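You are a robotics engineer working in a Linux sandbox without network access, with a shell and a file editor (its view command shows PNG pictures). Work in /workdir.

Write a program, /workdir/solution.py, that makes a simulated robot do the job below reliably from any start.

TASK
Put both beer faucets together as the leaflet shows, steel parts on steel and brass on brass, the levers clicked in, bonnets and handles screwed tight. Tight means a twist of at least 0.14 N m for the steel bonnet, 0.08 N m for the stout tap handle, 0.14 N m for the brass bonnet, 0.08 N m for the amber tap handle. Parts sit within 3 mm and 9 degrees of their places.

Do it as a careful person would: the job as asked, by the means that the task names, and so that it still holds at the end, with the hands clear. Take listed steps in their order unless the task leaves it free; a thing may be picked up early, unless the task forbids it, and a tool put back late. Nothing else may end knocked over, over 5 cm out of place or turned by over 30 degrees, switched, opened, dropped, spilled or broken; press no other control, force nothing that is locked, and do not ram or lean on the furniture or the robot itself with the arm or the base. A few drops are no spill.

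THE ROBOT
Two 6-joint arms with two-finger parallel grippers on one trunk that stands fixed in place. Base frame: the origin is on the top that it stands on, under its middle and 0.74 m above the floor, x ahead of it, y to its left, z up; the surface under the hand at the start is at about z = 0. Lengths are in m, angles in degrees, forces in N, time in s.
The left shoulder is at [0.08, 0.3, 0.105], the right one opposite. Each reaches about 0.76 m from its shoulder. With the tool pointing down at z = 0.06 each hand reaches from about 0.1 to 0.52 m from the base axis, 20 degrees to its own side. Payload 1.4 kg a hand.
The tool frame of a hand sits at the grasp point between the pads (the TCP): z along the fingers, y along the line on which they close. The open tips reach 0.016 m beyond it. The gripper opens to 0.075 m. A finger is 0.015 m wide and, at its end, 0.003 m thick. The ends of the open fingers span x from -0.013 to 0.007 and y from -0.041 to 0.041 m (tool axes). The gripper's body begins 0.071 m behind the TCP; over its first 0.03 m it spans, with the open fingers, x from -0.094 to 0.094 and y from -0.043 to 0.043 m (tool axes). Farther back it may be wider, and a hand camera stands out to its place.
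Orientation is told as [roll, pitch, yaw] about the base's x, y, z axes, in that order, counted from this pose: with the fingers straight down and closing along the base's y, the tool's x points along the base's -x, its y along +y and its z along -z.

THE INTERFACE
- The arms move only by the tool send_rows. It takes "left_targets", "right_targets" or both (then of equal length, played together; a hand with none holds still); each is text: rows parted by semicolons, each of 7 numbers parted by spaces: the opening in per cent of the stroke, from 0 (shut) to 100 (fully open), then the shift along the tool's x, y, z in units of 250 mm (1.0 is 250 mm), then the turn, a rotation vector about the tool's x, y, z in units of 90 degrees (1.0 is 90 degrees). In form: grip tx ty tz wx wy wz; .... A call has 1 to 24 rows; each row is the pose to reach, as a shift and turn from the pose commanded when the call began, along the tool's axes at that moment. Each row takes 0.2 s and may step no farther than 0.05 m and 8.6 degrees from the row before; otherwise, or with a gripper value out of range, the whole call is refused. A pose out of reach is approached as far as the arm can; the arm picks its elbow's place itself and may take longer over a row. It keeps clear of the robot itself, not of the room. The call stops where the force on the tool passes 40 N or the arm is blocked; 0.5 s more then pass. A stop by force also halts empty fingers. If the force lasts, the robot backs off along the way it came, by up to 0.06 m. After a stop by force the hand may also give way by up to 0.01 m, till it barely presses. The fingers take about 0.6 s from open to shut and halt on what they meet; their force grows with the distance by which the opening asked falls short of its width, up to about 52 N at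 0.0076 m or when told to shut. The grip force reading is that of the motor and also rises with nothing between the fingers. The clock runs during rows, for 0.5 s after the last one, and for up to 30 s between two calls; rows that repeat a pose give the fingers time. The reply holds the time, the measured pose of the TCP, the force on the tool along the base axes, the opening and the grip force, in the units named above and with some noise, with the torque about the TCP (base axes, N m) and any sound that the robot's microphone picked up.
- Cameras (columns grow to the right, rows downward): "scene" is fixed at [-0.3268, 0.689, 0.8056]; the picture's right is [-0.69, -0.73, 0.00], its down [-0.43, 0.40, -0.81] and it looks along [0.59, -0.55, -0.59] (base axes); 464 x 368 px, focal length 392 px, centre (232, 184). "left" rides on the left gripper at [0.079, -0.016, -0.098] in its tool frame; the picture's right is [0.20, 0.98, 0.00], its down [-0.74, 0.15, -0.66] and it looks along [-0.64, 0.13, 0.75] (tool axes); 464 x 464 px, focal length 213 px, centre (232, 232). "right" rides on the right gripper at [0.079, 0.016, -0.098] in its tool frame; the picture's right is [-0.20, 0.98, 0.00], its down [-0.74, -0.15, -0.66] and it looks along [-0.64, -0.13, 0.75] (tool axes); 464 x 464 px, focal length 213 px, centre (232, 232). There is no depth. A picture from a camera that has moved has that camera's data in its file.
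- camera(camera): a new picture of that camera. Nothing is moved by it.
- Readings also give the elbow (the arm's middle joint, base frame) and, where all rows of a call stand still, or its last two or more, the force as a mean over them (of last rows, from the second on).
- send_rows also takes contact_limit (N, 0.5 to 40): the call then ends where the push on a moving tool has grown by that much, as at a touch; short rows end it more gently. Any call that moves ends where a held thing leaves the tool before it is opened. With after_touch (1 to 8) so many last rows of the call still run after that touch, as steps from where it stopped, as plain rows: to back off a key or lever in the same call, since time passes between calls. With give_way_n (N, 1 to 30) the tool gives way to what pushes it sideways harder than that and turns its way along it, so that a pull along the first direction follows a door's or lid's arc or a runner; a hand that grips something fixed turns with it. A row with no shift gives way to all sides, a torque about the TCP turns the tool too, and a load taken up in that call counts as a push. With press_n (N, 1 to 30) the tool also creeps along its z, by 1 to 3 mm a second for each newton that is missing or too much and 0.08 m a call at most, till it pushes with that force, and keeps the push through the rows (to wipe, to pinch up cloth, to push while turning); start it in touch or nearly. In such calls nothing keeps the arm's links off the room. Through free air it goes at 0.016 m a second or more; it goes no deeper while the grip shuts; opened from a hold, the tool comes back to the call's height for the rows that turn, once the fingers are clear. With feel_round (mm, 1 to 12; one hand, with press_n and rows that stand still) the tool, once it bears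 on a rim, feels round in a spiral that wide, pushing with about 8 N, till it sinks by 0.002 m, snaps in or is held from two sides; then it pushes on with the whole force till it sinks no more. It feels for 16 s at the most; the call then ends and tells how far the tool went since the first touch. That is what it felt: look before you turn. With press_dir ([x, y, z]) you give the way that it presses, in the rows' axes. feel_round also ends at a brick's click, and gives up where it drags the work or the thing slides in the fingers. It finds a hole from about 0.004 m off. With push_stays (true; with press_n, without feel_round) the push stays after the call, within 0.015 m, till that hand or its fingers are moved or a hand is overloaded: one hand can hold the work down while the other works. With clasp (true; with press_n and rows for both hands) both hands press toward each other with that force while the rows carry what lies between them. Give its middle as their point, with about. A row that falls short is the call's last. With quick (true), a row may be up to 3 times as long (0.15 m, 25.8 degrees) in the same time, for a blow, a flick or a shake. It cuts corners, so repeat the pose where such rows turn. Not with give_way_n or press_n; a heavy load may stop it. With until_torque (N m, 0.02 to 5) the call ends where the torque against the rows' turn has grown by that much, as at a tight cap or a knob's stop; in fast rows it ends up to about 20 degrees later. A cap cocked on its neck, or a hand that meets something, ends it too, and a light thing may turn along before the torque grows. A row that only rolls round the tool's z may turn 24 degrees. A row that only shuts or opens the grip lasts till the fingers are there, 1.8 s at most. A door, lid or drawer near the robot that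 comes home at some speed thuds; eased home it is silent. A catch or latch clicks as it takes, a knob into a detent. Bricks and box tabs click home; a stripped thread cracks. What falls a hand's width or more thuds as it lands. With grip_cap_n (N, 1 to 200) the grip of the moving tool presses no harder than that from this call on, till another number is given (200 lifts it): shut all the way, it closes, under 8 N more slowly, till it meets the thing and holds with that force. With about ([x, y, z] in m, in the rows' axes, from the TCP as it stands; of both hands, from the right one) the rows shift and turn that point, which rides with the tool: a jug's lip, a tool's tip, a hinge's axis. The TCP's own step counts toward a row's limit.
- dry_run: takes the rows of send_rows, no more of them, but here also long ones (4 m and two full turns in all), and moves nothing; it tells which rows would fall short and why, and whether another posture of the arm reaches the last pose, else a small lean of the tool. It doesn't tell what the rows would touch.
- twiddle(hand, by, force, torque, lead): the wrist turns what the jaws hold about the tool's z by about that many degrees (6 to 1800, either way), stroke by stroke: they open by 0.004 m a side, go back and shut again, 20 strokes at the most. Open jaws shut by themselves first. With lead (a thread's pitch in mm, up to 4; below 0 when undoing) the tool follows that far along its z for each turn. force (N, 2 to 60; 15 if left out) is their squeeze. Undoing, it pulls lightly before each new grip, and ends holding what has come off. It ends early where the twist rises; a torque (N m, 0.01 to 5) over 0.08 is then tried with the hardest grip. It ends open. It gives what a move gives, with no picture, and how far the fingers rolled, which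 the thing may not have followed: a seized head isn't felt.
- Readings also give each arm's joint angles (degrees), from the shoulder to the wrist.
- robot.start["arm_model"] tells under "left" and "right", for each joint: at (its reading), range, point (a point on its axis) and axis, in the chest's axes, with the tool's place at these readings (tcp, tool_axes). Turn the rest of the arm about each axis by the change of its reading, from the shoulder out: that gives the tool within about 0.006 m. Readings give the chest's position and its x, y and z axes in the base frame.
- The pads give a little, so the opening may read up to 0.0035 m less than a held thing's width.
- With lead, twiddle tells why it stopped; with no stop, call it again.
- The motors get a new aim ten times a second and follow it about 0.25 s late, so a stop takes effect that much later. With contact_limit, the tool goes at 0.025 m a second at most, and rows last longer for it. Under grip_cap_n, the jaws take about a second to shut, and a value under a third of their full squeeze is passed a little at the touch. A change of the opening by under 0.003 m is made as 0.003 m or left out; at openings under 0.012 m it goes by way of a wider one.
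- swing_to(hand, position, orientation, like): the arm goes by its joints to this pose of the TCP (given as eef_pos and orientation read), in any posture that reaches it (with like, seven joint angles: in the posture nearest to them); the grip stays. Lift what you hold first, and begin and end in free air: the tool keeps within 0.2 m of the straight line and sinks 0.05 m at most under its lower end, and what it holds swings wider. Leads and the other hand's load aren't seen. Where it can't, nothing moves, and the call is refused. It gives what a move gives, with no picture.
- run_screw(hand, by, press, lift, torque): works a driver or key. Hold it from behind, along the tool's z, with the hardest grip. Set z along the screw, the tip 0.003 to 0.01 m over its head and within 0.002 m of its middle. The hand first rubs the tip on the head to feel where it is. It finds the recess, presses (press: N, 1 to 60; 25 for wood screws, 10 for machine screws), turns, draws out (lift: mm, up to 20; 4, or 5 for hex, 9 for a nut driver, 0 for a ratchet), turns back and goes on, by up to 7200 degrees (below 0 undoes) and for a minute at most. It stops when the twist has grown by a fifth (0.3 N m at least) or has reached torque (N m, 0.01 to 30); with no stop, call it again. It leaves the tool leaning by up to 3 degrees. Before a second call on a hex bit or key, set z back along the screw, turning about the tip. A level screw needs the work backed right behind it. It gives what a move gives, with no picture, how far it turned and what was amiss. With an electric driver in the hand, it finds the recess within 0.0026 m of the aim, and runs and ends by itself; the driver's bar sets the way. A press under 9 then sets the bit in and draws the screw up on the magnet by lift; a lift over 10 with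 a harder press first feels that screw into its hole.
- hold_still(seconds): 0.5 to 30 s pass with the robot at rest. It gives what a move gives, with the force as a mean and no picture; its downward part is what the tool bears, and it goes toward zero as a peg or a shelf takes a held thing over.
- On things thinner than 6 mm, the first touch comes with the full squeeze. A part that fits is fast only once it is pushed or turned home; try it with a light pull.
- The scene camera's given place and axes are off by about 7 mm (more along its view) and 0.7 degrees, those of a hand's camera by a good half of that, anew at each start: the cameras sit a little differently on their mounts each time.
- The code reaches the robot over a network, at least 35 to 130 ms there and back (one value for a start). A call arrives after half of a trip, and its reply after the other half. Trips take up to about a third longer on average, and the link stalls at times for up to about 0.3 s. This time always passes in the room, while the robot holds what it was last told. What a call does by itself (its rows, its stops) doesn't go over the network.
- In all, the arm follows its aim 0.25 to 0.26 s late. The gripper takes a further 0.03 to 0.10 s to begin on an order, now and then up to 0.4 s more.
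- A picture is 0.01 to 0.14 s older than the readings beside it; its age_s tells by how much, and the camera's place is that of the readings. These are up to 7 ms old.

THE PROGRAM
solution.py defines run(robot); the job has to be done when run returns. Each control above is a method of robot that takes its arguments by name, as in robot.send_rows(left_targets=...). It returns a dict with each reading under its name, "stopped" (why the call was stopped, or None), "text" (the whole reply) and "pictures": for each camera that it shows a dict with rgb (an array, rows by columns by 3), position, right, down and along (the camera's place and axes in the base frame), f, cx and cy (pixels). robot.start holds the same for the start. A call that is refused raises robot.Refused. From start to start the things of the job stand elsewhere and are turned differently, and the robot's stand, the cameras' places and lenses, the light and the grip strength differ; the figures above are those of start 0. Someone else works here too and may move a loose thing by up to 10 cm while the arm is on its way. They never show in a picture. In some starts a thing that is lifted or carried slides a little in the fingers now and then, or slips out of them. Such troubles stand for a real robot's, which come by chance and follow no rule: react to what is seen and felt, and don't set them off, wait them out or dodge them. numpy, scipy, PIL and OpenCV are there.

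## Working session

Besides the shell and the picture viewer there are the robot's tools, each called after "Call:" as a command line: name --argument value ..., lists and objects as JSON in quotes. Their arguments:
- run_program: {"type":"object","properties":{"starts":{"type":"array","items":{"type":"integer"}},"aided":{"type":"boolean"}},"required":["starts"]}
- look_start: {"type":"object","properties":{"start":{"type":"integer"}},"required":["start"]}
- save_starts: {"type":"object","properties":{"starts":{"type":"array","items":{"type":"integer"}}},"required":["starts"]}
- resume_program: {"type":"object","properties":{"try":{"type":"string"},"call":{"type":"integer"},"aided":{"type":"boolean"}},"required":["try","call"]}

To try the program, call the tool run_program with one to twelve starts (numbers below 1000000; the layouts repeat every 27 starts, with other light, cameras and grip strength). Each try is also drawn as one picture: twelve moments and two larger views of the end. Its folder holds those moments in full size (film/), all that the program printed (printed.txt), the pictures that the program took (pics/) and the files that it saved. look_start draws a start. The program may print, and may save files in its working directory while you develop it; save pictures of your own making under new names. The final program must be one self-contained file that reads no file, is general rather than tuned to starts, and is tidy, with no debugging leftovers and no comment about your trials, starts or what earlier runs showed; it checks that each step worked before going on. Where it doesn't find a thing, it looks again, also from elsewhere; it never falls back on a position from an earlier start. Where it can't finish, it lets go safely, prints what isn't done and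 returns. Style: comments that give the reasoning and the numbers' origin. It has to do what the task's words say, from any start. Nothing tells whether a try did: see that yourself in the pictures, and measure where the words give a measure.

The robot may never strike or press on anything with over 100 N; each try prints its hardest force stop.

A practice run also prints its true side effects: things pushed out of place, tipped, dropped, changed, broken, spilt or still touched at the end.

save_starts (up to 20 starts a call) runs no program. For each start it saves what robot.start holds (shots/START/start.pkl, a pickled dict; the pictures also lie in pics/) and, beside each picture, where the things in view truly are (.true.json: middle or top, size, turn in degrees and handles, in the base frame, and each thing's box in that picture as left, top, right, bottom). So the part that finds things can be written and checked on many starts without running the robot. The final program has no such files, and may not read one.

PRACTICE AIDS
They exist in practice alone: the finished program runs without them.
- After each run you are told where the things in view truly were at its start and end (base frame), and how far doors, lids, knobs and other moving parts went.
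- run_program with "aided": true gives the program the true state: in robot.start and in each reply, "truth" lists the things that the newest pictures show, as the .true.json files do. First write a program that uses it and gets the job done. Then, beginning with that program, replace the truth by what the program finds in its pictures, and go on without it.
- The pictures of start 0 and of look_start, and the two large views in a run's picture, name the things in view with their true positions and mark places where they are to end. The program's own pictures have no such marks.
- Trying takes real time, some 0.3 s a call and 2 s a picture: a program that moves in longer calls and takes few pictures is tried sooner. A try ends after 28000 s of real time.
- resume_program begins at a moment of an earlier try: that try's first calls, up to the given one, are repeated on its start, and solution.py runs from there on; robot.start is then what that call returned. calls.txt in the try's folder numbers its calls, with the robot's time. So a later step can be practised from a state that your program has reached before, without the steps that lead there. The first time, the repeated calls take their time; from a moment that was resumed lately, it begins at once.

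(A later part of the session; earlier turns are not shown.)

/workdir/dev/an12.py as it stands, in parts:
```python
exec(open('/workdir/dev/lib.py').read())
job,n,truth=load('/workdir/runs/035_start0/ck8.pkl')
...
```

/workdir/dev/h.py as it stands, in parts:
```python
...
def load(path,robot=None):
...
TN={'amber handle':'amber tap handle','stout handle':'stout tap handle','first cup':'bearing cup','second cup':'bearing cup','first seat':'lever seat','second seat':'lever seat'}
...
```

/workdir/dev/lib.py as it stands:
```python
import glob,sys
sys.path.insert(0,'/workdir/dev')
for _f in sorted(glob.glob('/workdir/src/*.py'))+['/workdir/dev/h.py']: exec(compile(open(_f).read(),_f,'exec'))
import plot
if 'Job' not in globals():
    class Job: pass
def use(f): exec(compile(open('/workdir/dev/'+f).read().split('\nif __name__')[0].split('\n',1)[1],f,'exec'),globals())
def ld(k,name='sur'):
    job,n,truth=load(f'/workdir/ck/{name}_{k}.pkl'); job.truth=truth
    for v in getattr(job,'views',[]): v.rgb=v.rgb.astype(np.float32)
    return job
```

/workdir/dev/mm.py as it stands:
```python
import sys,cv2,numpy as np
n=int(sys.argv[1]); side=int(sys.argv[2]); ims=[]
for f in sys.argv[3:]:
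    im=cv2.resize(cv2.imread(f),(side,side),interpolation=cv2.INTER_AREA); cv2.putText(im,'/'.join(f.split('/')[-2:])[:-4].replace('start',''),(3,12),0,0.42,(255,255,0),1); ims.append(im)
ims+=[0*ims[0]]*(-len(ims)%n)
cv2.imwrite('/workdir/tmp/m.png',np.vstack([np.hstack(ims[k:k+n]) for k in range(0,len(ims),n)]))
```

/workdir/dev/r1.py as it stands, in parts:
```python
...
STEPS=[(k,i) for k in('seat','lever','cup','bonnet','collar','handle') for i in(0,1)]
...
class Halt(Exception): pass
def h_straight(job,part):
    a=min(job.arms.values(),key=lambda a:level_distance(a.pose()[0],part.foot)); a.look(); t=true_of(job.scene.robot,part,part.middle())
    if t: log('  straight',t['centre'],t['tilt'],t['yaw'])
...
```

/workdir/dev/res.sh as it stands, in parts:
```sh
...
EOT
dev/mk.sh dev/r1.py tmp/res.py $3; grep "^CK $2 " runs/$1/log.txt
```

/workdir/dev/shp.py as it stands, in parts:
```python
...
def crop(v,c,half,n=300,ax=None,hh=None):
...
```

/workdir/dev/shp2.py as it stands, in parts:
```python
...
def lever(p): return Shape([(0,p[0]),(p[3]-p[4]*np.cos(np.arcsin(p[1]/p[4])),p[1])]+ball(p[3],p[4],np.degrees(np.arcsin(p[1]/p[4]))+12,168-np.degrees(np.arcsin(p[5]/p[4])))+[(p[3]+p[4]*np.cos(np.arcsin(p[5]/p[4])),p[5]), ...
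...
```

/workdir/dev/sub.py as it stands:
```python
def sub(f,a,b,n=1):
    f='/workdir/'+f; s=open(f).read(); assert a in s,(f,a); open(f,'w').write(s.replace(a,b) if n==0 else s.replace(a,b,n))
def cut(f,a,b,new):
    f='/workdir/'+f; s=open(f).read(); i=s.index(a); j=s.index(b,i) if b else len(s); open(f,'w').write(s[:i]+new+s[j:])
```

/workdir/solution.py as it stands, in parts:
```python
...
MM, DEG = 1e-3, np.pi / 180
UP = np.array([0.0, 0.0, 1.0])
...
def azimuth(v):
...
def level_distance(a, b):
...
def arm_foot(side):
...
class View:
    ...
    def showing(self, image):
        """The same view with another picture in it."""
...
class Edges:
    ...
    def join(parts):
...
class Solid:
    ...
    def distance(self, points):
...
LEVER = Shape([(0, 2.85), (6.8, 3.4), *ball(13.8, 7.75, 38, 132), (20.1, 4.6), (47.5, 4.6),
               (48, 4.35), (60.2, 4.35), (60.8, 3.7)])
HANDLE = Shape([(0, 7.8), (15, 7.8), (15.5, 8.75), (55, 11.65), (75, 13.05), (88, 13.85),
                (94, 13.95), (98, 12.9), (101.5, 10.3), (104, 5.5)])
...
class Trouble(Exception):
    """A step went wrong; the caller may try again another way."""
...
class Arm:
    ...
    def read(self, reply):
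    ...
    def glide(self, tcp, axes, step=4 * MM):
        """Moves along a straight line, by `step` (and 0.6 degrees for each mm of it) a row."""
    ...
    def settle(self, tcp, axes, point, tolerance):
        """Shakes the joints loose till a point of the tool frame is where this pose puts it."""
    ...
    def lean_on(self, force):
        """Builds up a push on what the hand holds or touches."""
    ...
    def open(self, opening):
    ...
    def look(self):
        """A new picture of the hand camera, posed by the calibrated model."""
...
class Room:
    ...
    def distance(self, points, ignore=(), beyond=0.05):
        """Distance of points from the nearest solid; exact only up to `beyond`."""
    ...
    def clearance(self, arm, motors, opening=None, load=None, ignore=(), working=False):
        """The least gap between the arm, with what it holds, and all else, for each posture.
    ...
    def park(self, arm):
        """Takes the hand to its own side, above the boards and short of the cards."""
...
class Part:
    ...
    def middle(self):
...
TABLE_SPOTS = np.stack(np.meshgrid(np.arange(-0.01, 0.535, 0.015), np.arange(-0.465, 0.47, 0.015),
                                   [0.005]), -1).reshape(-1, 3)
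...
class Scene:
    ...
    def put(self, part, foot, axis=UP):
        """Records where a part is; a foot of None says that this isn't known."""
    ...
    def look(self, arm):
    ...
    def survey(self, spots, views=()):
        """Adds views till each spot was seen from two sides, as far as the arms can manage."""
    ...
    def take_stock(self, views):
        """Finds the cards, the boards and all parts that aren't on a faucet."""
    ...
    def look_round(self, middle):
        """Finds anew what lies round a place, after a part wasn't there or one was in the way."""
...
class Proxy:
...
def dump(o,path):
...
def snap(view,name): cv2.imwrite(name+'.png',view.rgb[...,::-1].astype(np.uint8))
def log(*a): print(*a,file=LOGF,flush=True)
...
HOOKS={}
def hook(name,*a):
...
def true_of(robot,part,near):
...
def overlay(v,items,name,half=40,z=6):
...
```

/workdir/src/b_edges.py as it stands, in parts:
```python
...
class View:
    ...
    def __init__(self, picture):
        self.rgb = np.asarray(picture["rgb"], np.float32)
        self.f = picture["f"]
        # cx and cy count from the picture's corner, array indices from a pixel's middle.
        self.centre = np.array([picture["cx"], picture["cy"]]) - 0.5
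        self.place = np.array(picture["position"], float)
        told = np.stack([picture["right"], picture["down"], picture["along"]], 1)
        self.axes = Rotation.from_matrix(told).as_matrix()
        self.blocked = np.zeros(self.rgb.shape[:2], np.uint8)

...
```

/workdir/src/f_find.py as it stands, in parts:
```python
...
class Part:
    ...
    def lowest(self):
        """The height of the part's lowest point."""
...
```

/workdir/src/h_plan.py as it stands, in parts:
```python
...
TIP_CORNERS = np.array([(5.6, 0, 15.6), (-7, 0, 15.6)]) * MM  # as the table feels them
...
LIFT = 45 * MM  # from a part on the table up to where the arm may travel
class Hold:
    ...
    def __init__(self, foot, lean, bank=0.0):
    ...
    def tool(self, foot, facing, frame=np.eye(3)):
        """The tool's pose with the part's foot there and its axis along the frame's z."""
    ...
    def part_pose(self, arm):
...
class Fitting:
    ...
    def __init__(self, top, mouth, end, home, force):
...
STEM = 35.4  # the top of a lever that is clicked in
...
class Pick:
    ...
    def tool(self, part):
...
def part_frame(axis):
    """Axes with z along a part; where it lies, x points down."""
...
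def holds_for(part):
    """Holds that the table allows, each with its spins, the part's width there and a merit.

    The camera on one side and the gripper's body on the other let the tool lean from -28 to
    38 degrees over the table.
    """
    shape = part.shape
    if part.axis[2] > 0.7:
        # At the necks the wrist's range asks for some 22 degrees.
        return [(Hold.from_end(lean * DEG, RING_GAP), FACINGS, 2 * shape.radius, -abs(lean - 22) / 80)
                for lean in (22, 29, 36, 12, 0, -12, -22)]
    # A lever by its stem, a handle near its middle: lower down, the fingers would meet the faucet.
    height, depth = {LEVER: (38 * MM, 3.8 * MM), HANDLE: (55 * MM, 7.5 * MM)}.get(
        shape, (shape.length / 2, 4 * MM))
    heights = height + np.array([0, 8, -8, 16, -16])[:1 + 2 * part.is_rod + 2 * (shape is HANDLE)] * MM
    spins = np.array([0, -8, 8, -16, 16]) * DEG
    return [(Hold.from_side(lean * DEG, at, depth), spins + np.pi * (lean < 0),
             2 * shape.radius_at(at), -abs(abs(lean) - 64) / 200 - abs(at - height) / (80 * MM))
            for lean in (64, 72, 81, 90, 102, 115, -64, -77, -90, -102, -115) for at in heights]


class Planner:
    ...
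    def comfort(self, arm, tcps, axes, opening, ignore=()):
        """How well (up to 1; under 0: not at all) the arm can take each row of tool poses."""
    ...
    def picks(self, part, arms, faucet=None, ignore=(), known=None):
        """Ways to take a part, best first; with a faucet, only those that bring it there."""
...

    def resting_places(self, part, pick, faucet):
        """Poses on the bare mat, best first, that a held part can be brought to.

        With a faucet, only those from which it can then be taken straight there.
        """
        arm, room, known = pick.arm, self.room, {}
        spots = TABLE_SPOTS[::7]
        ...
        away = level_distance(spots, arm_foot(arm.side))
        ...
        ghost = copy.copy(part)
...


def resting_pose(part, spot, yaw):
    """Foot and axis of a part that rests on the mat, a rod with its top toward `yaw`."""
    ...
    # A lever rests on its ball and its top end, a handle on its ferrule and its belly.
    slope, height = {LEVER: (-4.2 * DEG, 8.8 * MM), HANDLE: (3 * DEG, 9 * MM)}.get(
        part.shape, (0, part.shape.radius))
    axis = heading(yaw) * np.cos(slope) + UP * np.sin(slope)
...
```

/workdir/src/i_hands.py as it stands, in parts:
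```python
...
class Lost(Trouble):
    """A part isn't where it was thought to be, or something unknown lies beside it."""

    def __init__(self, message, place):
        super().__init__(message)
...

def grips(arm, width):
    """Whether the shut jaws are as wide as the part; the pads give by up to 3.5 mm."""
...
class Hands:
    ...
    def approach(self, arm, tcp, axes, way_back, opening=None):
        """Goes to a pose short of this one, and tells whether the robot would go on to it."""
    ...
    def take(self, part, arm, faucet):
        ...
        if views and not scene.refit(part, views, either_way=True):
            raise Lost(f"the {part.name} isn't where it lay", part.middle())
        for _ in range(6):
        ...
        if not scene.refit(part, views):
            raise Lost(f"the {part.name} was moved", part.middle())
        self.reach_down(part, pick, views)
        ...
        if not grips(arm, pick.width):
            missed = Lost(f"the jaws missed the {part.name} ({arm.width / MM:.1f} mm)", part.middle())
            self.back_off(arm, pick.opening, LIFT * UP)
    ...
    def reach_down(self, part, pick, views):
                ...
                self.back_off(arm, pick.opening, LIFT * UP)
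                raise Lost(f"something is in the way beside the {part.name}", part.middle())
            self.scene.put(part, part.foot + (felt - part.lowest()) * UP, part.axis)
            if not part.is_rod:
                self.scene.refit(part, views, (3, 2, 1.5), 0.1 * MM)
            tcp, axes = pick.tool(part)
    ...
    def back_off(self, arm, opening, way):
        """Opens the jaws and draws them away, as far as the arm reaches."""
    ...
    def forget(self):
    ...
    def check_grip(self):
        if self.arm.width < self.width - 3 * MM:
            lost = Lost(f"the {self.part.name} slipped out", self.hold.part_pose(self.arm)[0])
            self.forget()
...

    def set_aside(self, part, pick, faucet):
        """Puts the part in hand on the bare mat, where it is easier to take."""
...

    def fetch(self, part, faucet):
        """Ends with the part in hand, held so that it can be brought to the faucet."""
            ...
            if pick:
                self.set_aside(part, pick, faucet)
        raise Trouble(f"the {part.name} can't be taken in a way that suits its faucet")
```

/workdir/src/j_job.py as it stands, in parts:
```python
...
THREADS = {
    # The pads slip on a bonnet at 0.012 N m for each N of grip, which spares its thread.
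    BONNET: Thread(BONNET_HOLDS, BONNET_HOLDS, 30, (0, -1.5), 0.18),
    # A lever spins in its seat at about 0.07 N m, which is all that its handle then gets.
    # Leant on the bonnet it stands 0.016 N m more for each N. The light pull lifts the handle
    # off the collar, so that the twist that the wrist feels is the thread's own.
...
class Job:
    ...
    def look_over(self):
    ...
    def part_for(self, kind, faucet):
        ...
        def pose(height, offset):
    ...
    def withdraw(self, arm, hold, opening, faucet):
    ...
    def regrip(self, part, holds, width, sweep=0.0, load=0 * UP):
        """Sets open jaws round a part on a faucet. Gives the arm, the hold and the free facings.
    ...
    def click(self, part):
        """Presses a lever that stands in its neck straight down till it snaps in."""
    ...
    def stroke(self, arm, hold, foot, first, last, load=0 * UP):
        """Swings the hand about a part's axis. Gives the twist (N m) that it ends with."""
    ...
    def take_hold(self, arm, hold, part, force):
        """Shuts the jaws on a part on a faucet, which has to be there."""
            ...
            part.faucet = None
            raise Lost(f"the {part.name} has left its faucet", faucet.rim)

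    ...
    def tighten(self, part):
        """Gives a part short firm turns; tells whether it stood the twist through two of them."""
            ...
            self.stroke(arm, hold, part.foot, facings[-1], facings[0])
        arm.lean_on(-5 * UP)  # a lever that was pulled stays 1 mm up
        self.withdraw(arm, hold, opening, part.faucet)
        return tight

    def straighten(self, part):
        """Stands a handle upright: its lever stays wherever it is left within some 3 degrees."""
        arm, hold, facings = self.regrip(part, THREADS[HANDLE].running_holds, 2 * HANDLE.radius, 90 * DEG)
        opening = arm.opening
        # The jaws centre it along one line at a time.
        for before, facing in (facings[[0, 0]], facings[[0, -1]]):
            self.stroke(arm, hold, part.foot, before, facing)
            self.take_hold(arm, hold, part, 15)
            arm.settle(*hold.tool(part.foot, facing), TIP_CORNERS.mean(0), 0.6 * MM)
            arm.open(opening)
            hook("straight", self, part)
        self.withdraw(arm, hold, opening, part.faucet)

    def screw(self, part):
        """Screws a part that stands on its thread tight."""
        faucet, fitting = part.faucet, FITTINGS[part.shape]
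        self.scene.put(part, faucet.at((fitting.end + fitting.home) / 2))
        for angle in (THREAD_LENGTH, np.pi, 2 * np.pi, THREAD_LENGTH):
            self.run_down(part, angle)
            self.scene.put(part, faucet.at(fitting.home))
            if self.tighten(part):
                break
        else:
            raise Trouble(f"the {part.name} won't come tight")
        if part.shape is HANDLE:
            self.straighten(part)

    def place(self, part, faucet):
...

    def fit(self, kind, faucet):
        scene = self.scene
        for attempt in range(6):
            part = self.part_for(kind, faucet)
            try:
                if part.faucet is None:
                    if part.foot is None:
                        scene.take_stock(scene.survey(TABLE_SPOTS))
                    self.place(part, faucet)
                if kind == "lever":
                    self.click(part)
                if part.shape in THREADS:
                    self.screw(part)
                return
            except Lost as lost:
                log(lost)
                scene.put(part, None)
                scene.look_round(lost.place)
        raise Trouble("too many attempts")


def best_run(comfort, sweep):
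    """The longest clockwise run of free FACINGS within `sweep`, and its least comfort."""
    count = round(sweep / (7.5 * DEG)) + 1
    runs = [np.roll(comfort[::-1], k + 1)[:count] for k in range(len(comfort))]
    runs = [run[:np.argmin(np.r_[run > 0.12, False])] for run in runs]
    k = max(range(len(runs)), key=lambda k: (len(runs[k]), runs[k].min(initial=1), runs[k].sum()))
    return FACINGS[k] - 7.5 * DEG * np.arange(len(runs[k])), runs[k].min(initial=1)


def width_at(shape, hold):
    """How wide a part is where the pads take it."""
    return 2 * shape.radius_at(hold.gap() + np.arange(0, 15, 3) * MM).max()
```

View /workdir/tmp/m.png

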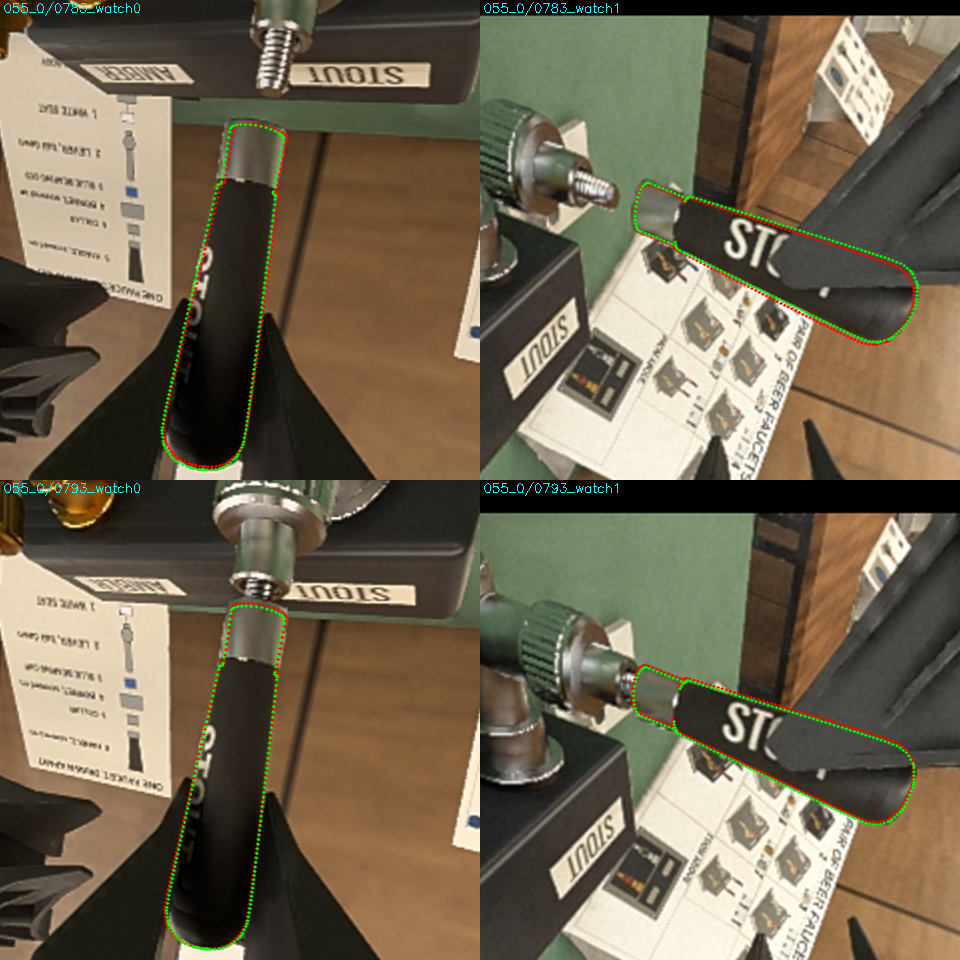

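```bash
cd /workdir
cat > tmp/e.py <<'EOT'
import sys; sys.path.insert(0,'/workdir/dev')
from sub import *
sub('src/j_job.py','''        arm.lean_on(-5 * UP)  # a lever that was pulled stays 1 mm up
''','')
cut('src/j_job.py','    def straighten(self','    def screw','''    def straighten(self, part):
        """Stands a handle upright: its lever stays wherever it is left within some 3 degrees."""
        arm, hold, facings = self.regrip(part, THREADS[HANDLE].running_holds, 2 * HANDLE.radius, 90 * DEG)
        opening, ends = arm.opening, facings[[0, -1]]
        for _ in range(3):
            # The jaws centre it along one line at a time, and the camera judges one at a time.
            for before, facing in (ends[[0, 0]], ends):
                self.stroke(arm, hold, part.foot, before, facing)
                self.take_hold(arm, hold, part, 15)
                arm.settle(*hold.tool(part.foot, facing), TIP_CORNERS.mean(0), 0.6 * MM)
                arm.open(opening)
            views = [arm.look()]
            self.stroke(arm, hold, part.foot, ends[1], ends[0])
            views.append(arm.look())
            foot, axis, _ = part.fit(views, part.foot, UP, 1.5 * MM, 2 * DEG, (8, 5, 3, 2, 1.5),
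                                     by_paint=False)
            off = level_distance(foot + HANDLE.length / 2 * axis, part.foot)
            log(f"straight {off / MM:.1f}", (foot - part.foot) / MM, axis / DEG, _)
            hook("straight", self, part, views, foot, axis)
            if off < 1.6 * MM:
                break
        self.withdraw(arm, hold, opening, part.faucet)
        if off > 3 * MM:
            raise Trouble(f"the {part.name} stands {off / MM:.0f} mm off")

''')
sub('src/j_job.py','''            if self.tighten(part):
                break
        else:
            raise Trouble(f"the {part.name} won't come tight")
        if part.shape is HANDLE:
            self.straighten(part)
''','''            if self.tighten(part):
                return
        raise Trouble(f"the {part.name} won't come tight")
''')
sub('src/j_job.py','''            raise Lost(f"the {part.name} has left its faucet", faucet.rim)''','''            raise Lost(part, "has left its faucet", faucet.rim)''')
cut('src/j_job.py','    def fit(self, kind','def best_run','''    def fit(self, kind, faucet):
        """Does one step of the leaflet on one faucet, or what is left of it."""
        if self.part_for(kind, faucet).foot is None:
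            self.scene.take_stock(self.scene.survey(TABLE_SPOTS))
        part = self.part_for(kind, faucet)
        if part.foot is None:
            raise Trouble(f"the {part.name} can't be found")
        if part.faucet is None:
            self.place(part, faucet)
        if part.shape is LEVER:
            self.click(part)
        if part.shape in THREADS:
            self.screw(part)

    def finish(self, faucet):
        """Leaves a faucet's handle upright; comes last, when no more work can nudge it."""
        if self.part_for("handle", faucet).faucet is None:
            self.fit("handle", faucet)
        self.straighten(self.part_for("handle", faucet))

    def insist(self, step, *arguments):
        """Tries a step till it is done, clearing up after each mishap. Tells whether it is."""
        for _ in range(6):
            try:
                step(*arguments)
                return True
            except Trouble as trouble:
                print(f"Mishap: {trouble}.")
                hook("mishap", self, trouble)
                self.recover(trouble)
        return False

    def recover(self, trouble):
        """Empties and frees both hands, and looks for a part that got lost."""
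        for _ in range(3):
            try:
                self.hands.get_free()
                if isinstance(trouble, Lost):
                    self.scene.put(trouble.part, None)
                    self.scene.look_round(trouble.place)
                return
            except Trouble as further:
                print(f"Mishap: {further}.")
                trouble = further if isinstance(further, Lost) else trouble


''')
open('/workdir/src/k_run.py','w').write('''

LEAFLET = ("seat", "lever", "cup", "bonnet", "collar", "handle")  # each on both faucets in turn


def run(robot):
    job, undone = Job(robot), {}
    if not job.insist(job.look_over):
        print("Not done: nothing is fitted, as the table couldn't be made out.")
    for kind in LEAFLET:
        for faucet in job.faucets:
            if faucet in undone or not job.insist(job.fit, kind, faucet):
                undone.setdefault(faucet, []).append(kind)
    for faucet in job.faucets:
        if faucet not in undone and not job.insist(job.finish, faucet):
            undone[faucet] = ["standing the handle upright"]
    for arm in job.arms.values():
        job.insist(job.room.park, arm)
    for faucet in job.faucets:
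        print(f"Not done on the {faucet.metal} faucet: {', '.join(undone[faucet])}." if faucet in undone
              else f"The {faucet.metal} faucet is put together.")
''')
# Lost
cut('src/i_hands.py','    def __init__(self, message, place):','def grips','''    def __init__(self, part, how, place):
        super().__init__(f"the {part.name} {how}")
        self.part, self.place = part, place


''')
sub('src/i_hands.py','''Lost(f"the {part.name} isn't where it lay", part.middle())''','''Lost(part, "isn't where it lay", part.middle())''')
sub('src/i_hands.py','''Lost(f"the {part.name} was moved", part.middle())''','''Lost(part, "was moved", part.middle())''')
sub('src/i_hands.py','''Lost(f"the jaws missed the {part.name} ({arm.width / MM:.1f} mm)", part.middle())''','''Lost(part, f"wasn't in the jaws ({arm.width / MM:.1f} mm)", part.middle())''')
sub('src/i_hands.py','''Lost(f"something is in the way beside the {part.name}", part.middle())''','''Lost(part, "has something in the way beside it", part.middle())''')
sub('src/i_hands.py','''Lost(f"the {self.part.name} slipped out", self.hold.part_pose(self.arm)[0])''','''Lost(self.part, "slipped out", self.hold.part_pose(self.arm)[0])''')
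cut('src/i_hands.py','    def set_aside','    def fetch','''    def set_aside(self, faucet=None):
        """Puts the part in hand on the bare mat; with a faucet, where it can be taken there."""
        arm, part, hold, opening = self.arm, self.part, self.hold, self.width + 13 * MM
        for foot, axis, spin in self.planner.resting_places(arm, part, hold, opening, faucet):
            tcp, axes = hold.tool(foot, spin, part_frame(axis))
            arrived = self.approach(arm, tcp, axes, LIFT * UP)
            self.check_grip()
            if arrived:
                break
        else:
            raise Trouble(f"there is no room to put the {part.name} down")
        arm.glide(tcp + 6 * MM * UP, axes, 6 * MM)
        arm.glide(tcp - 2 * MM * UP, axes, 2 * MM)
        self.scene.put(part, hold.part_pose(arm)[0] * [1, 1, 0] + foot[2] * UP, axis)
        self.forget()
        self.back_off(arm, opening, LIFT * UP)

    def get_free(self):
        """After a mishap: puts down what is carried, and draws back from whatever is near."""
        if self.part:
            self.check_grip()
            # Straight up frees it from a neck or a lever.
            self.back_off(self.arm, 0.0, (STEM * MM + 25 * MM) * UP)
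            self.set_aside()
        for arm in self.arms.values():
            if self.room.clearance(arm, arm.motors)[0] < 8 * MM:
                self.back_off(arm, max(arm.opening, arm.width + 10 * MM), -40 * MM * arm.pose()[1][:, 2])

''')
sub('src/i_hands.py','self.set_aside(part, pick, faucet)','self.set_aside(faucet)')
cut('src/h_plan.py','    def resting_places','def resting_pose','''    def resting_places(self, arm, part, hold, opening, faucet):
        """Poses on the bare mat, best first, that a held part can be brought to.

        With a faucet, only those from which it can then be taken straight there.
        """
        spots, known = TABLE_SPOTS[::7], {}
        free = self.room.distance(spots, [part.name], 0.1) - part.is_rod * part.shape.length / 2
        away = level_distance(spots, arm_foot(arm.side))
        merit = (np.minimum(free, 0.06) - 0.3 * abs(away - 0.24)
                 - 0.05 * level_distance(spots, arm.pose()[0]))
        usable = (free > 0.025) & (spots[:, 0] > 0.08) & (abs(spots[:, 1]) < 0.42)
        ghost = copy.copy(part)
        for spot in spots[usable][np.argsort(-merit[usable])][:40]:
            outward = azimuth(spot - arm_foot(arm.side))
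            for yaw in outward + np.array([0, 30, -30, 60, -60, 90, -90, 120, -120]) * DEG:
                ghost.foot, ghost.axis = resting_pose(part, spot, yaw)
                spin = np.pi * (hold.lean < 0) if part.is_rod else yaw
                tcp, axes = hold.tool(ghost.foot, spin, part_frame(ghost.axis))
                if (self.comfort(arm, tcp + np.array([[[0], [LIFT]]]) * UP, np.array([[axes] * 2]),
                                 opening, [part.name])[0] > 0.25
                        and (not faucet or any(onward.merit > 0.4 for onward in self.picks(
                            ghost, self.scene.arms.values(), faucet, known=known)[:1]))):
                    yield ghost.foot, ghost.axis, spin


''')
sub('src/h_plan.py','''    if part.axis[2] > 0.7:
        return spot * [1, 1, 0], UP''','''    if not part.is_rod:
        return spot * [1, 1, 0], UP''')
sub('src/h_plan.py','''{LEVER: (-4.2 * DEG, 8.8 * MM), HANDLE: (3 * DEG, 9 * MM)}.get(
        part.shape, (0, part.shape.radius))''','''(-4.2 * DEG, 8.8 * MM) if part.shape is LEVER else (3 * DEG, 9 * MM)''')
cut('dev/r1.py','def h_straight',None,'''def h_straight(job,part,views,f,a):
    r=job.scene.robot; t=true_of(r,part,part.middle())
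    for k,v in enumerate(views): overlay(v,[(part.shape,part.foot,UP),(part.shape,f,a)],f'{r.n:04d}_straight{k}',120,2)
    if t: log('  true straight',t['centre'],t['tilt'],t['yaw'])
def h_watch(h,views,hold):
    r=h.scene.robot; f,a=hold.part_pose(h.arm); mid=f+a*h.part.shape.length/2; t=true_of(r,h.part,mid); name=f'{r.n:04d}_watch'
    for k,v in enumerate(views): overlay(v,[(h.part.shape,*h.hold.part_pose(h.arm)),(h.part.shape,f,a)],name+str(k),120,2)
    vs=[v.showing(v.rgb.astype(np.uint8)) for v in views]; dump((vs,h.part,h.hold,hold,h.arm.pose(),t),name+'.pkl')
    if t: log('  true watch',(mid-t['centre'])/MM,'tilt %.0f/%d'%(np.arccos(a[2])/DEG,t['tilt']))
def h_mishap(job,trouble):
    r=job.scene.robot; log('MISHAP',r.n,trouble,'|',' < '.join(f.name for f in traceback.extract_tb(trouble.__traceback__)[::-1][:4]),''.join(job.arms[1].heard[-3:]+job.arms[-1].heard[-3:]))
    dump((job,r.n,r.truth),f'mis{r.n}.pkl')
HOOKS.update(hold=h_hold,over=h_over,straight=h_straight,watch=h_watch,mishap=h_mishap)
def steps(job,first=0,last=12):
    r=job.scene.robot
    for n,(kind,i) in list(enumerate(STEPS))[first:last]:
        f=job.faucets[i]; log('=====',n,kind,f.metal,'call',r.n,'t',r.last['time'])
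        try:
            if not job.insist(job.fit,kind,f): log('GAVE UP'); print('GAVE UP',n); return
        except Halt: return
        except Exception: traceback.print_exc(); log(traceback.format_exc()); return
        p=job.part_for(kind,f); a=min(job.arms.values(),key=lambda a:level_distance(a.pose()[0],f.rim)); snap(a.look(),f'{r.n:04d}_done'); t=true_of(r,p,p.middle())
        if t: log('  done',t['centre'],t['tilt'],(p.middle()-t['centre'])/MM)
        dump((job,r.n,r.truth),f'ck{n+1}.pkl'); log('CK',n+1,r.n)
    if last<12: return
    for f in job.faucets: job.insist(job.finish,f)
    for a in job.arms.values(): job.room.park(a)
    log('END',r.n,r.last['time'])
def run(robot):
    job=Job(Proxy(robot)); job.look_over(); job.scene.calibration.sightings=[]; r=job.scene.robot
    dump((job,r.n,r.truth),'ck0.pkl'); log('CK',0,r.n,[p.name for p in job.scene.parts if p.foot is None]); steps(job)
''')
EOT
python3 tmp/e.py; dev/mk.sh dev/r1.py; python3 -m pyflakes solution.py 2>/dev/null | head; python3 -c "exec(open('solution.py').read())"; df -h . | tail -1; du -sh runs
```

```text
/dev/vda        252G  4.4G   77G   6% /
2.2G	runs
```

Call:
run_program --starts '[1,2,3,4]' --aided true

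```text
start 1: the program ran to its end; ended at 2037 s after 1118 calls; force stops 0; side effects: none; picture: runs/056_start1/film.png
truly, at the start (base frame, m): lever seat middle [0.424, 0.169, 0.005], turned 100.0 degrees; steel collar middle [0.44, 0.054, 0.007], turned 103.0 degrees; lever seat middle [0.482, -0.186, 0.005], turned 127.0 degrees; bearing cup middle [0.5, -0.296, 0.006], turned 45.0 degrees; steel bonnet middle [0.133, -0.151, 0.009], turned 83.0 degrees; stout tap handle middle [0.147, 0.002, 0.013], turned 138.0 degrees; brass lever middle [0.217, 0.132, 0.007], turned 0.0 degrees; brass bonnet middle [0.28, 0.133, 0.009], turned 102.0 degrees; amber tap handle middle [0.332, -0.225, 0.011], turned -107.0 degrees; drying board middle [0.36, -0.305, 0.014], turned -90.0 degrees; drying board middle [0.36, 0.205, 0.014], turned -90.0 degrees; leaflet middle [0.597, 0.315, 0.133], turned -78.0 degrees; faucet parts card middle [0.614, -0.28, 0.142], turned -89.0 degrees
truly, at the end (base frame, m): steel collar middle [0.235, 0.01, 0.147], turned -48.0 degrees; brass collar middle [0.235, -0.11, 0.147], turned -44.0 degrees; steel bonnet middle [0.235, 0.01, 0.132], turned 98.0 degrees; stout tap handle middle [0.235, 0.01, 0.207], turned -79.0 degrees; brass bonnet middle [0.235, -0.11, 0.132], turned 109.0 degrees; amber tap handle middle [0.236, -0.11, 0.207], turned -130.0 degrees; drying board middle [0.36, -0.305, 0.014], turned -90.0 degrees; drying board middle [0.36, 0.205, 0.014], turned -90.0 degrees; leaflet middle [0.597, 0.315, 0.133], turned -78.0 degrees; faucet parts card middle [0.614, -0.28, 0.142], turned -89.0 degrees

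start 2: the program ran to its end; ended at 573 s after 337 calls; force stops 0; side effects: none; picture: runs/056_start2/film.png
truly, at the start (base frame, m): bearing cup middle [0.423, 0.172, 0.006], turned 57.0 degrees; steel bonnet middle [0.469, -0.34, 0.009], turned 119.0 degrees; stout tap handle middle [0.199, 0.406, 0.011], turned 114.0 degrees; brass lever middle [0.175, 0.225, 0.007], turned -80.0 degrees; brass bonnet middle [0.299, 0.401, 0.009], turned -169.0 degrees; amber tap handle middle [0.279, -0.257, 0.011], turned -28.0 degrees; drying board middle [0.36, 0.305, 0.014], turned -90.0 degrees; drying board middle [0.36, -0.205, 0.014], turned -90.0 degrees; faucet parts card middle [0.603, -0.26, 0.142], turned -82.0 degrees; leaflet middle [0.595, 0.436, 0.133], turned -78.0 degrees
truly, at the end (base frame, m): lever seat middle [0.235, 0.11, 0.11], turned -139.0 degrees; steel lever middle [0.235, -0.092, 0.008], turned -119.0 degrees; steel bonnet middle [0.469, -0.34, 0.009], turned 119.0 degrees; stout tap handle middle [0.199, 0.406, 0.011], turned 114.0 degrees; brass lever middle [0.175, 0.225, 0.007], turned -80.0 degrees; brass bonnet middle [0.299, 0.401, 0.009], turned -169.0 degrees; amber tap handle middle [0.279, -0.257, 0.011], turned -28.0 degrees; drying board middle [0.36, -0.205, 0.014], turned -90.0 degrees; faucet parts card middle [0.603, -0.26, 0.142], turned -82.0 degrees; drying board middle [0.36, 0.305, 0.014], turned -90.0 degrees
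Mishap: the second seat wasn't in the jaws (0.0 mm).
Mishap: no hand can get at the steel lever.
Mishap: no hand can get at the steel lever.
Mishap: no hand can get at the steel lever.
Mishap: no hand can get at the steel lever.
Mishap: no hand can get at the steel lever.
Mishap: no hand can get at the steel lever.
GAVE UP 2

start 3: the program ran to its end; ended at 697 s after 445 calls; force stops 0; side effects: none; picture: runs/056_start3/film.png
truly, at the start (base frame, m): steel collar middle [0.288, 0.227, 0.007], turned 121.0 degrees; lever seat middle [0.409, -0.131, 0.005], turned -28.0 degrees; steel bonnet middle [0.487, -0.116, 0.009], turned 22.0 degrees; stout tap handle middle [0.333, 0.133, 0.012], turned -100.0 degrees; brass lever middle [0.189, 0.128, 0.007], turned 130.0 degrees; brass bonnet middle [0.243, 0.307, 0.009], turned -167.0 degrees; amber tap handle middle [0.243, -0.387, 0.011], turned 114.0 degrees; drying board middle [0.329, -0.348, 0.014], turned -87.0 degrees; drying board middle [0.36, 0.205, 0.014], turned -90.0 degrees; faucet parts card middle [0.573, -0.321, 0.142], turned -110.0 degrees; leaflet middle [0.575, 0.303, 0.133], turned -85.0 degrees
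truly, at the end (base frame, m): bearing cup middle [0.235, 0.01, 0.129], turned -16.0 degrees; bearing cup middle [0.108, -0.219, 0.006], turned -172.0 degrees; brass collar middle [0.185, -0.217, 0.007], turned 27.0 degrees; steel lever middle [0.235, 0.01, 0.136], turned -145.0 degrees; steel bonnet middle [0.487, -0.116, 0.009], turned 22.0 degrees; stout tap handle middle [0.333, 0.133, 0.012], turned -100.0 degrees; brass lever middle [0.235, -0.11, 0.136], turned 169.0 degrees; brass bonnet middle [0.243, 0.307, 0.009], turned -167.0 degrees; amber tap handle middle [0.243, -0.387, 0.011], turned 114.0 degrees; drying board middle [0.329, -0.348, 0.014], turned -87.0 degrees; drying board middle [0.36, 0.205, 0.014], turned -90.0 degrees; leaflet middle [0.575, 0.303, 0.133], turned -85.0 degrees; faucet parts card middle [0.573, -0.321, 0.142], turned -110.0 degrees
Mishap: the first seat isn't where it lay.
Mishap: no hand can get at the first cup.
Mishap: no hand can get at the first cup.
Mishap: no hand can get at the first cup.
Mishap: no hand can get at the first cup.
Mishap: no hand can get at the first cup.
Mishap: no hand can get at the first cup.
GAVE UP 5

start 4: the program ran to its end; ended at 505 s after 328 calls; force stops 0; side effects: none; picture: runs/056_start4/film.png
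truly, at the start (base frame, m): lever seat middle [0.176, 0.203, 0.005], turned 146.0 degrees; bearing cup middle [0.102, 0.139, 0.006], turned -9.0 degrees; lever seat middle [0.279, -0.246, 0.005], turned 28.0 degrees; brass collar middle [0.117, -0.173, 0.007], turned 15.0 degrees; steel lever middle [0.156, -0.041, 0.007], turned 130.0 degrees; steel bonnet middle [0.266, -0.294, 0.009], turned 162.0 degrees; stout tap handle middle [0.298, 0.403, 0.016], turned 149.0 degrees; brass lever middle [0.253, 0.289, 0.009], turned 139.0 degrees; brass bonnet middle [0.356, 0.17, 0.009], turned -87.0 degrees; amber tap handle middle [0.444, -0.195, 0.011], turned 55.0 degrees; drying board middle [0.355, -0.247, 0.014], turned -100.0 degrees; drying board middle [0.31, 0.313, 0.014], turned -85.0 degrees; leaflet middle [0.545, 0.351, 0.133], turned -86.0 degrees; faucet parts card middle [0.592, -0.352, 0.142], turned -93.0 degrees
truly, at the end (base frame, m): bearing cup middle [0.102, 0.139, 0.006], turned -9.0 degrees; steel collar middle [0.058, 0.047, 0.007], turned 155.0 degrees; bearing cup middle [0.201, -0.223, 0.006], turned -48.0 degrees; steel lever middle [0.231, 0.065, 0.142], turned 146.0 degrees; steel bonnet middle [0.266, -0.294, 0.009], turned 162.0 degrees; stout tap handle middle [0.298, 0.403, 0.016], turned 149.0 degrees; brass bonnet middle [0.356, 0.17, 0.009], turned -87.0 degrees; amber tap handle middle [0.444, -0.195, 0.011], turned 55.0 degrees; drying board middle [0.31, 0.313, 0.014], turned -85.0 degrees; drying board middle [0.355, -0.247, 0.014], turned -100.0 degrees; faucet parts card middle [0.592, -0.352, 0.142], turned -93.0 degrees; leaflet middle [0.545, 0.351, 0.133], turned -86.0 degrees
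Mishap: the steel lever has left its faucet.
Mishap: no hand can get at the steel lever.
Mishap: no hand can get at the steel lever.
Mishap: no hand can get at the steel lever.
Mishap: no hand can get at the steel lever.
Mishap: no hand can get at the steel lever.
GAVE UP 2
```

```bash
cd /workdir; for s in 2 3 4; do echo "#### $s"; grep -v "^CK\|^left\|no hand" runs/056_start$s/log.txt | cut -c1-150; done
```

```text
#### 2
===== 0 seat steel call 207 t 335.2
first seat right lean 22 merit 0.94 
felt -0.9 seen -0.4
hold [ 0.16 -0.   -0.31] [0.47]
  true hold [-5.62  1.21  0.6 ] tilt 0/0
  true over [-5.26  1.8  -0.14] tilt 1/1
sink [0. 6.] [-0.12  6.1  -0.76]
sink [0. 0.] [ 0.5   0.26 -3.07]
===== 1 seat brass call 250 t 437.9
second seat left lean 22 merit 0.94 
MISHAP 269 the second seat wasn't in the jaws (0.0 mm) | take < fetch < place < fit 
second seat left lean 22 merit 0.94 
felt -1.9 seen 0.4
hold [ 0.47  0.   -0.21] [0.4]
  true hold [-5.9   1.57 -1.84] tilt 0/0
  true over [-6.74  0.7  -0.11] tilt 0/0
sink [0. 6.] [ 0.83  6.62 -0.46]
sink [0. 0.] [ 1.12  0.18 -1.19]
shake [ 0.43  0.02 -1.75]
  done [0.235, -0.01, 0.11] 0 [-5.54  1.39  0.  ]
===== 2 lever steel call 337 t 572.4
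GAVE UP
#### 3
===== 0 seat steel call 190 t 289.7
second seat left lean 22 merit 0.94 
felt 0.4 seen 1.8
hold [0.2  0.   0.07] [0.47]
  true hold [-2.42 -0.6   1.02] tilt 0/0
  true over [-2.6  -0.23 -0.07] tilt 1/1
sink [0. 6.] [ 0.31  6.22 -0.22]
sink [0. 0.] [-0.14 -0.28 -2.57]
  done [0.409, -0.131, 0.005] 0 [-176.47  140.48  105.  ]
===== 1 seat brass call 235 t 391.9
first seat right lean 0 merit 0.72 aside
MISHAP 243 the first seat isn't where it lay | take < fetch < place < fit 
first seat right lean 22 merit 0.94 
felt 0.2 seen 0.8
hold [ 0.01 -0.   -0.8 ] [0.29]
  true hold [-4.17 -1.15  1.31] tilt 1/0
  true over [-3.67 -1.01  1.47] tilt 1/1
sink [0. 6.] [0.12 5.79 0.87]
sink [0. 0.] [-0.14 -0.49 -2.18]
===== 2 lever steel call 305 t 485.0
steel lever right lean 64 merit 0.82 
hold [-0.11  0.   -1.06] [0.38]
  true hold [-1.84 -0.93  0.66] tilt 89/90
  true over [-3.92 -0.24  1.14] tilt 1/2
sink [0. 0.] [ -1.05  -0.09 -11.82]
sink [0. 0.] [ -1.45  -0.18 -13.73]
push 8 [ -1.    -1.55 -17.48] 
push 12 [ -0.96  -2.27 -18.98] 
push 15 [ -1.5   -3.26 -20.58] 
push 18 [ -2.19  -4.53 -28.38] snap
  done [0.235, 0.01, 0.136] 1 [-2.47 -0.52 -0.1 ]
===== 3 lever brass call 351 t 551.1
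brass lever left lean 64 merit 0.96 
felt 0.6 seen 0.7
hold [ 0.14 -0.   -0.29] [0.66]
  true hold [-2.47 -0.38  0.72] tilt 95/94
  true over [-2.64 -0.89  0.44] tilt 1/1
sink [0. 0.] [ -1.14   0.16 -11.49]
sink [0. 0.] [ -1.2    0.01 -15.06]
push 8 [ -0.91   1.02 -15.91] 
push 12 [ -1.22   2.25 -17.54] 
push 15 [ -1.54   3.05 -19.26] 
push 18 [ -1.79   4.19 -27.26] snap
  done [0.235, -0.11, 0.136] 1 [-2.86 -0.52 -0.1 ]
===== 4 cup steel call 404 t 634.2
second cup left lean 22 merit 0.94 
felt -0.3 seen 1.0
hold [ 0.07  0.   -0.79] [0.66]
  true hold [-4.04 -2.4   1.56] tilt 1/1
  true over [-1.89 -0.52  1.3 ] tilt 0/1
sink [0. 0.] [ 0.15  0.9  25.08]
sink [0. 0.] [ 0.13  0.78 -1.58]
  done [0.235, 0.01, 0.129] 2 [-2.47 -0.52 -0.1 ]
===== 5 cup brass call 435 t 684.7
first cup right lean -12 merit 0.40 aside
the arm would meet the robot there
the arm would meet the robot there
GAVE UP
#### 4
===== 0 seat steel call 185 t 263.8
second seat right lean 22 merit 0.94 
felt 0.4 seen 2.0
hold [-1.03  0.   -0.75] [0.35]
  true hold [12.97 -7.99  1.11] tilt 0/0
  true over [ 5.77 -9.85  1.12] tilt 0/0
sink [0. 6.] [0.76 6.14 0.86]
sink [0. 0.] [-0.13 -0.34 -2.22]
  done [0.235, 0.06, 0.11] 0 [  6.08 -10.23   0.  ]
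===== 1 seat brass call 225 t 353.5
first seat right lean 22 merit 0.94 
felt -0.4 seen 1.0
hold [-0.71 -0.   -0.73] [0.05]
  true hold [ -6.46 -11.16   0.69] tilt 0/0
  true over [  2.03 -10.97  -0.57] tilt 1/1
sink [0. 6.] [-0.11  6.17 -0.71]
sink [0. 0.] [ 0.51  0.06 -1.87]
  done [0.235, -0.06, 0.11] 0 [  1.07 -10.12   0.  ]
===== 2 lever steel call 260 t 404.6
steel lever left lean 72 merit 0.88 
felt 0.1 seen -1.5
hold [ 1.25 -0.   -0.49] [0.29]
  true hold [ 3.34 -5.55  3.83] tilt 99/94
  true over [ 3.36 -9.13 -2.87] tilt 1/4
sink [0. 0.] [  0.33  -0.48 -11.25]
sink [0. 0.] [  0.67  -0.77 -11.6 ]
MISHAP 306 the steel lever has left its faucet | take_hold < click < fit < insist 
GAVE UP
```

```bash
cd /workdir; ls runs/056_start2/*.pkl runs/056_start2/pics | tail -32 | tr '\n' ' '; cat > dev/st.py <<'EOT'
import sys; exec(open('/workdir/dev/lib.py').read())
def show(job,truth):
    for p in job.scene.parts:
        T=truth.get(TN.get(p.name,p.name),[])
        if p.foot is None: print(p.name,None,[t['centre'] for t in T]); continue
        t=min(T,key=lambda t:np.linalg.norm(t['centre']-p.middle())) if T else None
        print(p.name,p.middle()/MM,'ax',p.axis,'low %.1f'%(p.lowest()/MM),t and (p.middle()-t['centre'])/MM,t and t['tilt'])
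if __name__=='__main__':
    job,n,truth=load(sys.argv[1]); show(job,truth); print([f.rim/MM for f in job.faucets])
EOT
python3 dev/st.py runs/056_start2/ck2.pkl;  python3 dev/st.py runs/056_start4/$(ls runs/056_start4 | grep mis | tail -1) | grep lever; python3 dev/st.py runs/056_start2/ck0.pkl | grep seat
```

```text
289_right.json 289_right.png 294_left.json 294_left.png 297_left.json 297_left.png 301_left.json 301_left.png 315_right.json 315_right.png 318_right.json 318_right.png 322_right.json 322_right.png 325_right.json 325_right.png 328_right.json 328_right.png 331_right.json 331_right.png 338_left.json 338_left.png 341_left.json 341_left.png 345_left.json 345_left.png 359_left.json 359_left.png 363_left.json 363_left.png 381_left.json 381_left.png amber handle [ 272.21 -255.56   14.08] ax [-0.57 -0.82  0.05] low 1.9 [-6.79  1.44  3.08] 88
stout handle [196.25 406.84  14.09] ax [0.95 0.31 0.03] low 1.4 [-2.75  0.84  3.09] 88
brass bonnet [293.74 401.67   9.33] ax [-0.  0.  1.] low 0.8 [-5.26  0.67  0.33] 0
brass lever [169.07 226.13   5.9 ] ax [ 0.21 -0.98 -0.07] low -0.6 [-5.93  1.13 -1.1 ] 94
brass collar [410.02 -56.23   7.99] ax [-0. -0.  1.] low 1.0 [-6.98  0.77  0.99] 0
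first cup [417.9  173.06   6.64] ax [-0. -0.  1.] low 1.1 [-5.1   1.06  0.64] 0
second cup [ 77.47 -38.68   6.21] ax [0. 0. 1.] low 0.7 [-6.53  1.32  0.21] 0
steel bonnet [ 461.71 -339.06    8.08] ax [-0.  0.  1.] low -0.4 [-7.29  0.94 -0.92] 0
steel lever [535.83 240.98   2.39] ax [ 0.29 -0.95 -0.06] low -4.3 [300.83 332.98  -5.61] 88
first seat [229.6  111.39 110.  ] ax [0. 0. 1.] low 105.5 [-5.4   1.39  0.  ] 0
second seat [229.46  -8.61 110.  ] ax [0. 0. 1.] low 105.5 [-5.54  1.39  0.  ] 0
steel collar [116.34 109.19   6.71] ax [ 0. -0.  1.] low -0.3 [-6.66  2.19 -0.29] 0
[array([229.6 , 111.39, 130.9 ]), array([229.46,  -8.61, 130.9 ])]
brass lever [268.62 276.18  10.48] ax [-0.95 -0.26 -0.18] low 0.8 [ 15.62 -12.82   1.48] 100
steel lever [469.84 145.95  11.57] ax [ 0.05 -1.    0.  ] low 3.7 [ 238.84   80.95 -130.43] 19
first seat [447.27  -6.41   4.94] ax [-0.  0.  1.] low 0.4 [-5.73  1.59 -0.06] 0
second seat [ 210.95 -207.7     6.27] ax [0. 0. 1.] low 1.8 [-7.05  1.3   1.27] 0
```

```bash
cd /workdir; cat > dev/crop.py <<'EOT'
# crop.py rundir x y z [n] [from to]: nearest views of a point (by told camera poses)
import sys,glob,json,cv2,numpy as np
d=sys.argv[1]; P=np.array(sys.argv[2:5],float)/1e3; n=int(sys.argv[5]) if len(sys.argv)>5 else 6; lo,hi=map(int,sys.argv[6:8]) if len(sys.argv)>7 else (0,9999); L=[]
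for f in glob.glob(d+'/pics/*t.json'):
    if not lo<=int(f.split('/')[-1].split('_')[0])<=hi: continue
    j=json.load(open(f)); j=j.get('camera',j) if isinstance(j.get('camera'),dict) else j
    v=P-j['position']; z=v@j['along']; u=232+213*np.array([v@j['right'],v@j['down']])/z
    if z>0 and (u>25).all() and u[0]<440 and u[1]<300: L.append((np.linalg.norm(v),f,u,z))
ims=[]
for _,f,u,z in sorted(L,key=lambda a:a[0])[:n]:
    s=320/(213*0.13/z); im=cv2.warpAffine(cv2.imread(f[:-4]+'png'),np.array([[s,0,160-s*u[0]],[0,s,160-s*u[1]]]),(320,320),flags=cv2.INTER_CUBIC); cv2.putText(im,f.split('/')[-1][:-5],(3,12),0,0.45,(255,255,0)); ims.append(im)
ims+=[0*ims[0]]*(-len(ims)%4)
cv2.imwrite('/workdir/tmp/m.png',np.vstack([np.hstack(ims[k:k+4]) for k in range(0,len(ims),4)]))
EOT
python3 dev/crop.py runs/056_start2 235 -92 8 8
```

```text
(no output)
```

View /workdir/tmp/m.png

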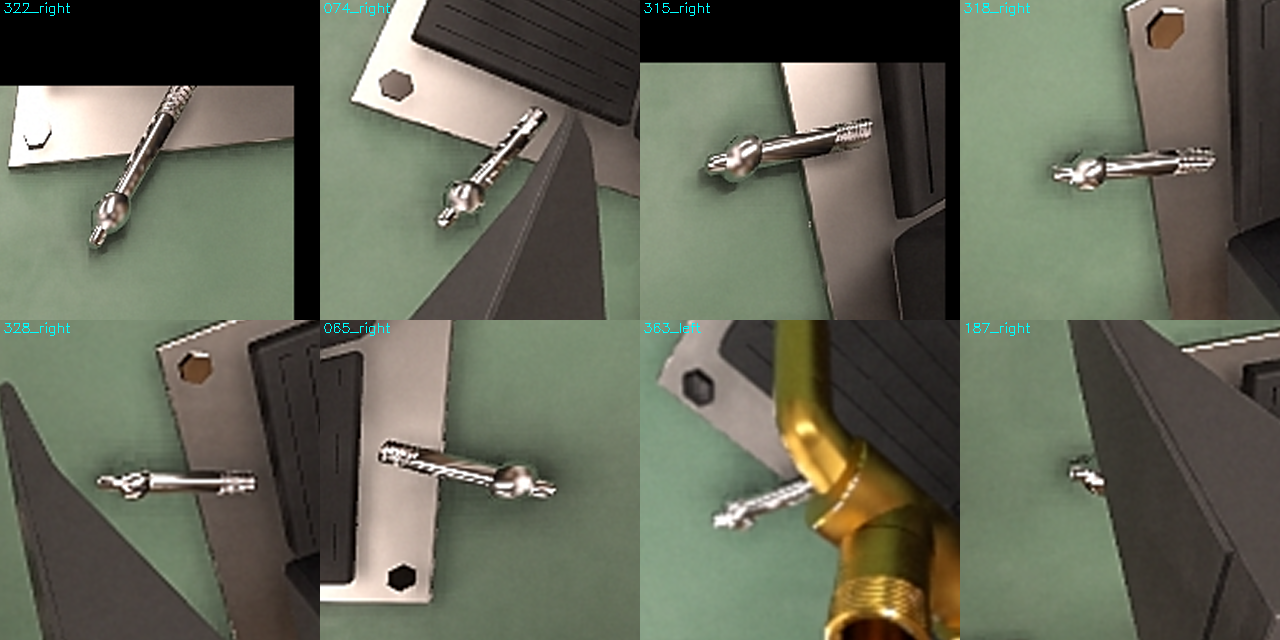

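```bash
cd /workdir; python3 dev/st.py runs/056_start2/ck0.pkl | grep "steel lever"; python3 dev/st.py runs/056_start2/mis269.pkl | grep "seat\|steel lever"; python3 - <<'EOT'
exec(open('/workdir/dev/lib.py').read())
job,n,t=load('/workdir/runs/056_start2/mis269.pkl'); print([x['centre'] for x in t['lever seat']])
job,n,t=load('/workdir/runs/056_start2/ck2.pkl'); print([x['centre'] for x in t['lever seat']])
EOT
ls runs/056_start2/pics | grep png | tail -22 | tr '\n' ' '; python3 dev/mm.py 4 380 $(ls runs/056_start2/pics/2[5-9]*.png | head -8)
```

```text
steel lever [535.83 240.98   2.39] ax [ 0.29 -0.95 -0.06] low -4.3 [300.83 332.98  -5.61] 88
steel lever [535.83 240.98   2.39] ax [ 0.29 -0.95 -0.06] low -4.3 [300.83 332.98  -5.61] 88
first seat [229.6  111.39 110.  ] ax [0. 0. 1.] low 105.5 [-5.4   1.39  0.  ] 0
second seat [ 210.95 -203.51    8.29] ax [-0.  0.  1.] low 3.8 [-7.05  5.49  3.29] 0
[[0.218, -0.209, 0.005], [0.453, -0.008, 0.005], [0.452, -0.008, 0.044], [0.234, 0.108, 0.155], [0.235, 0.11, 0.132], [0.235, 0.11, 0.11]]
[[0.218, -0.209, 0.005], [0.453, -0.008, 0.005], [0.452, -0.008, 0.044], [0.234, 0.108, 0.155], [0.235, 0.11, 0.132], [0.235, 0.11, 0.11], [0.218, -0.21, 0.052], [0.241, -0.012, 0.149], [0.235, -0.011, 0.134], [0.235, -0.01, 0.11]]
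242_right.png 246_right.png 250_right.png 254_right.png 265_right.png 269_right.png 289_right.png 294_left.png 297_left.png 301_left.png 315_right.png 318_right.png 322_right.png 325_right.png 328_right.png 331_right.png 338_left.png 341_left.png 345_left.png 359_left.png 363_left.png 381_left.png 
```

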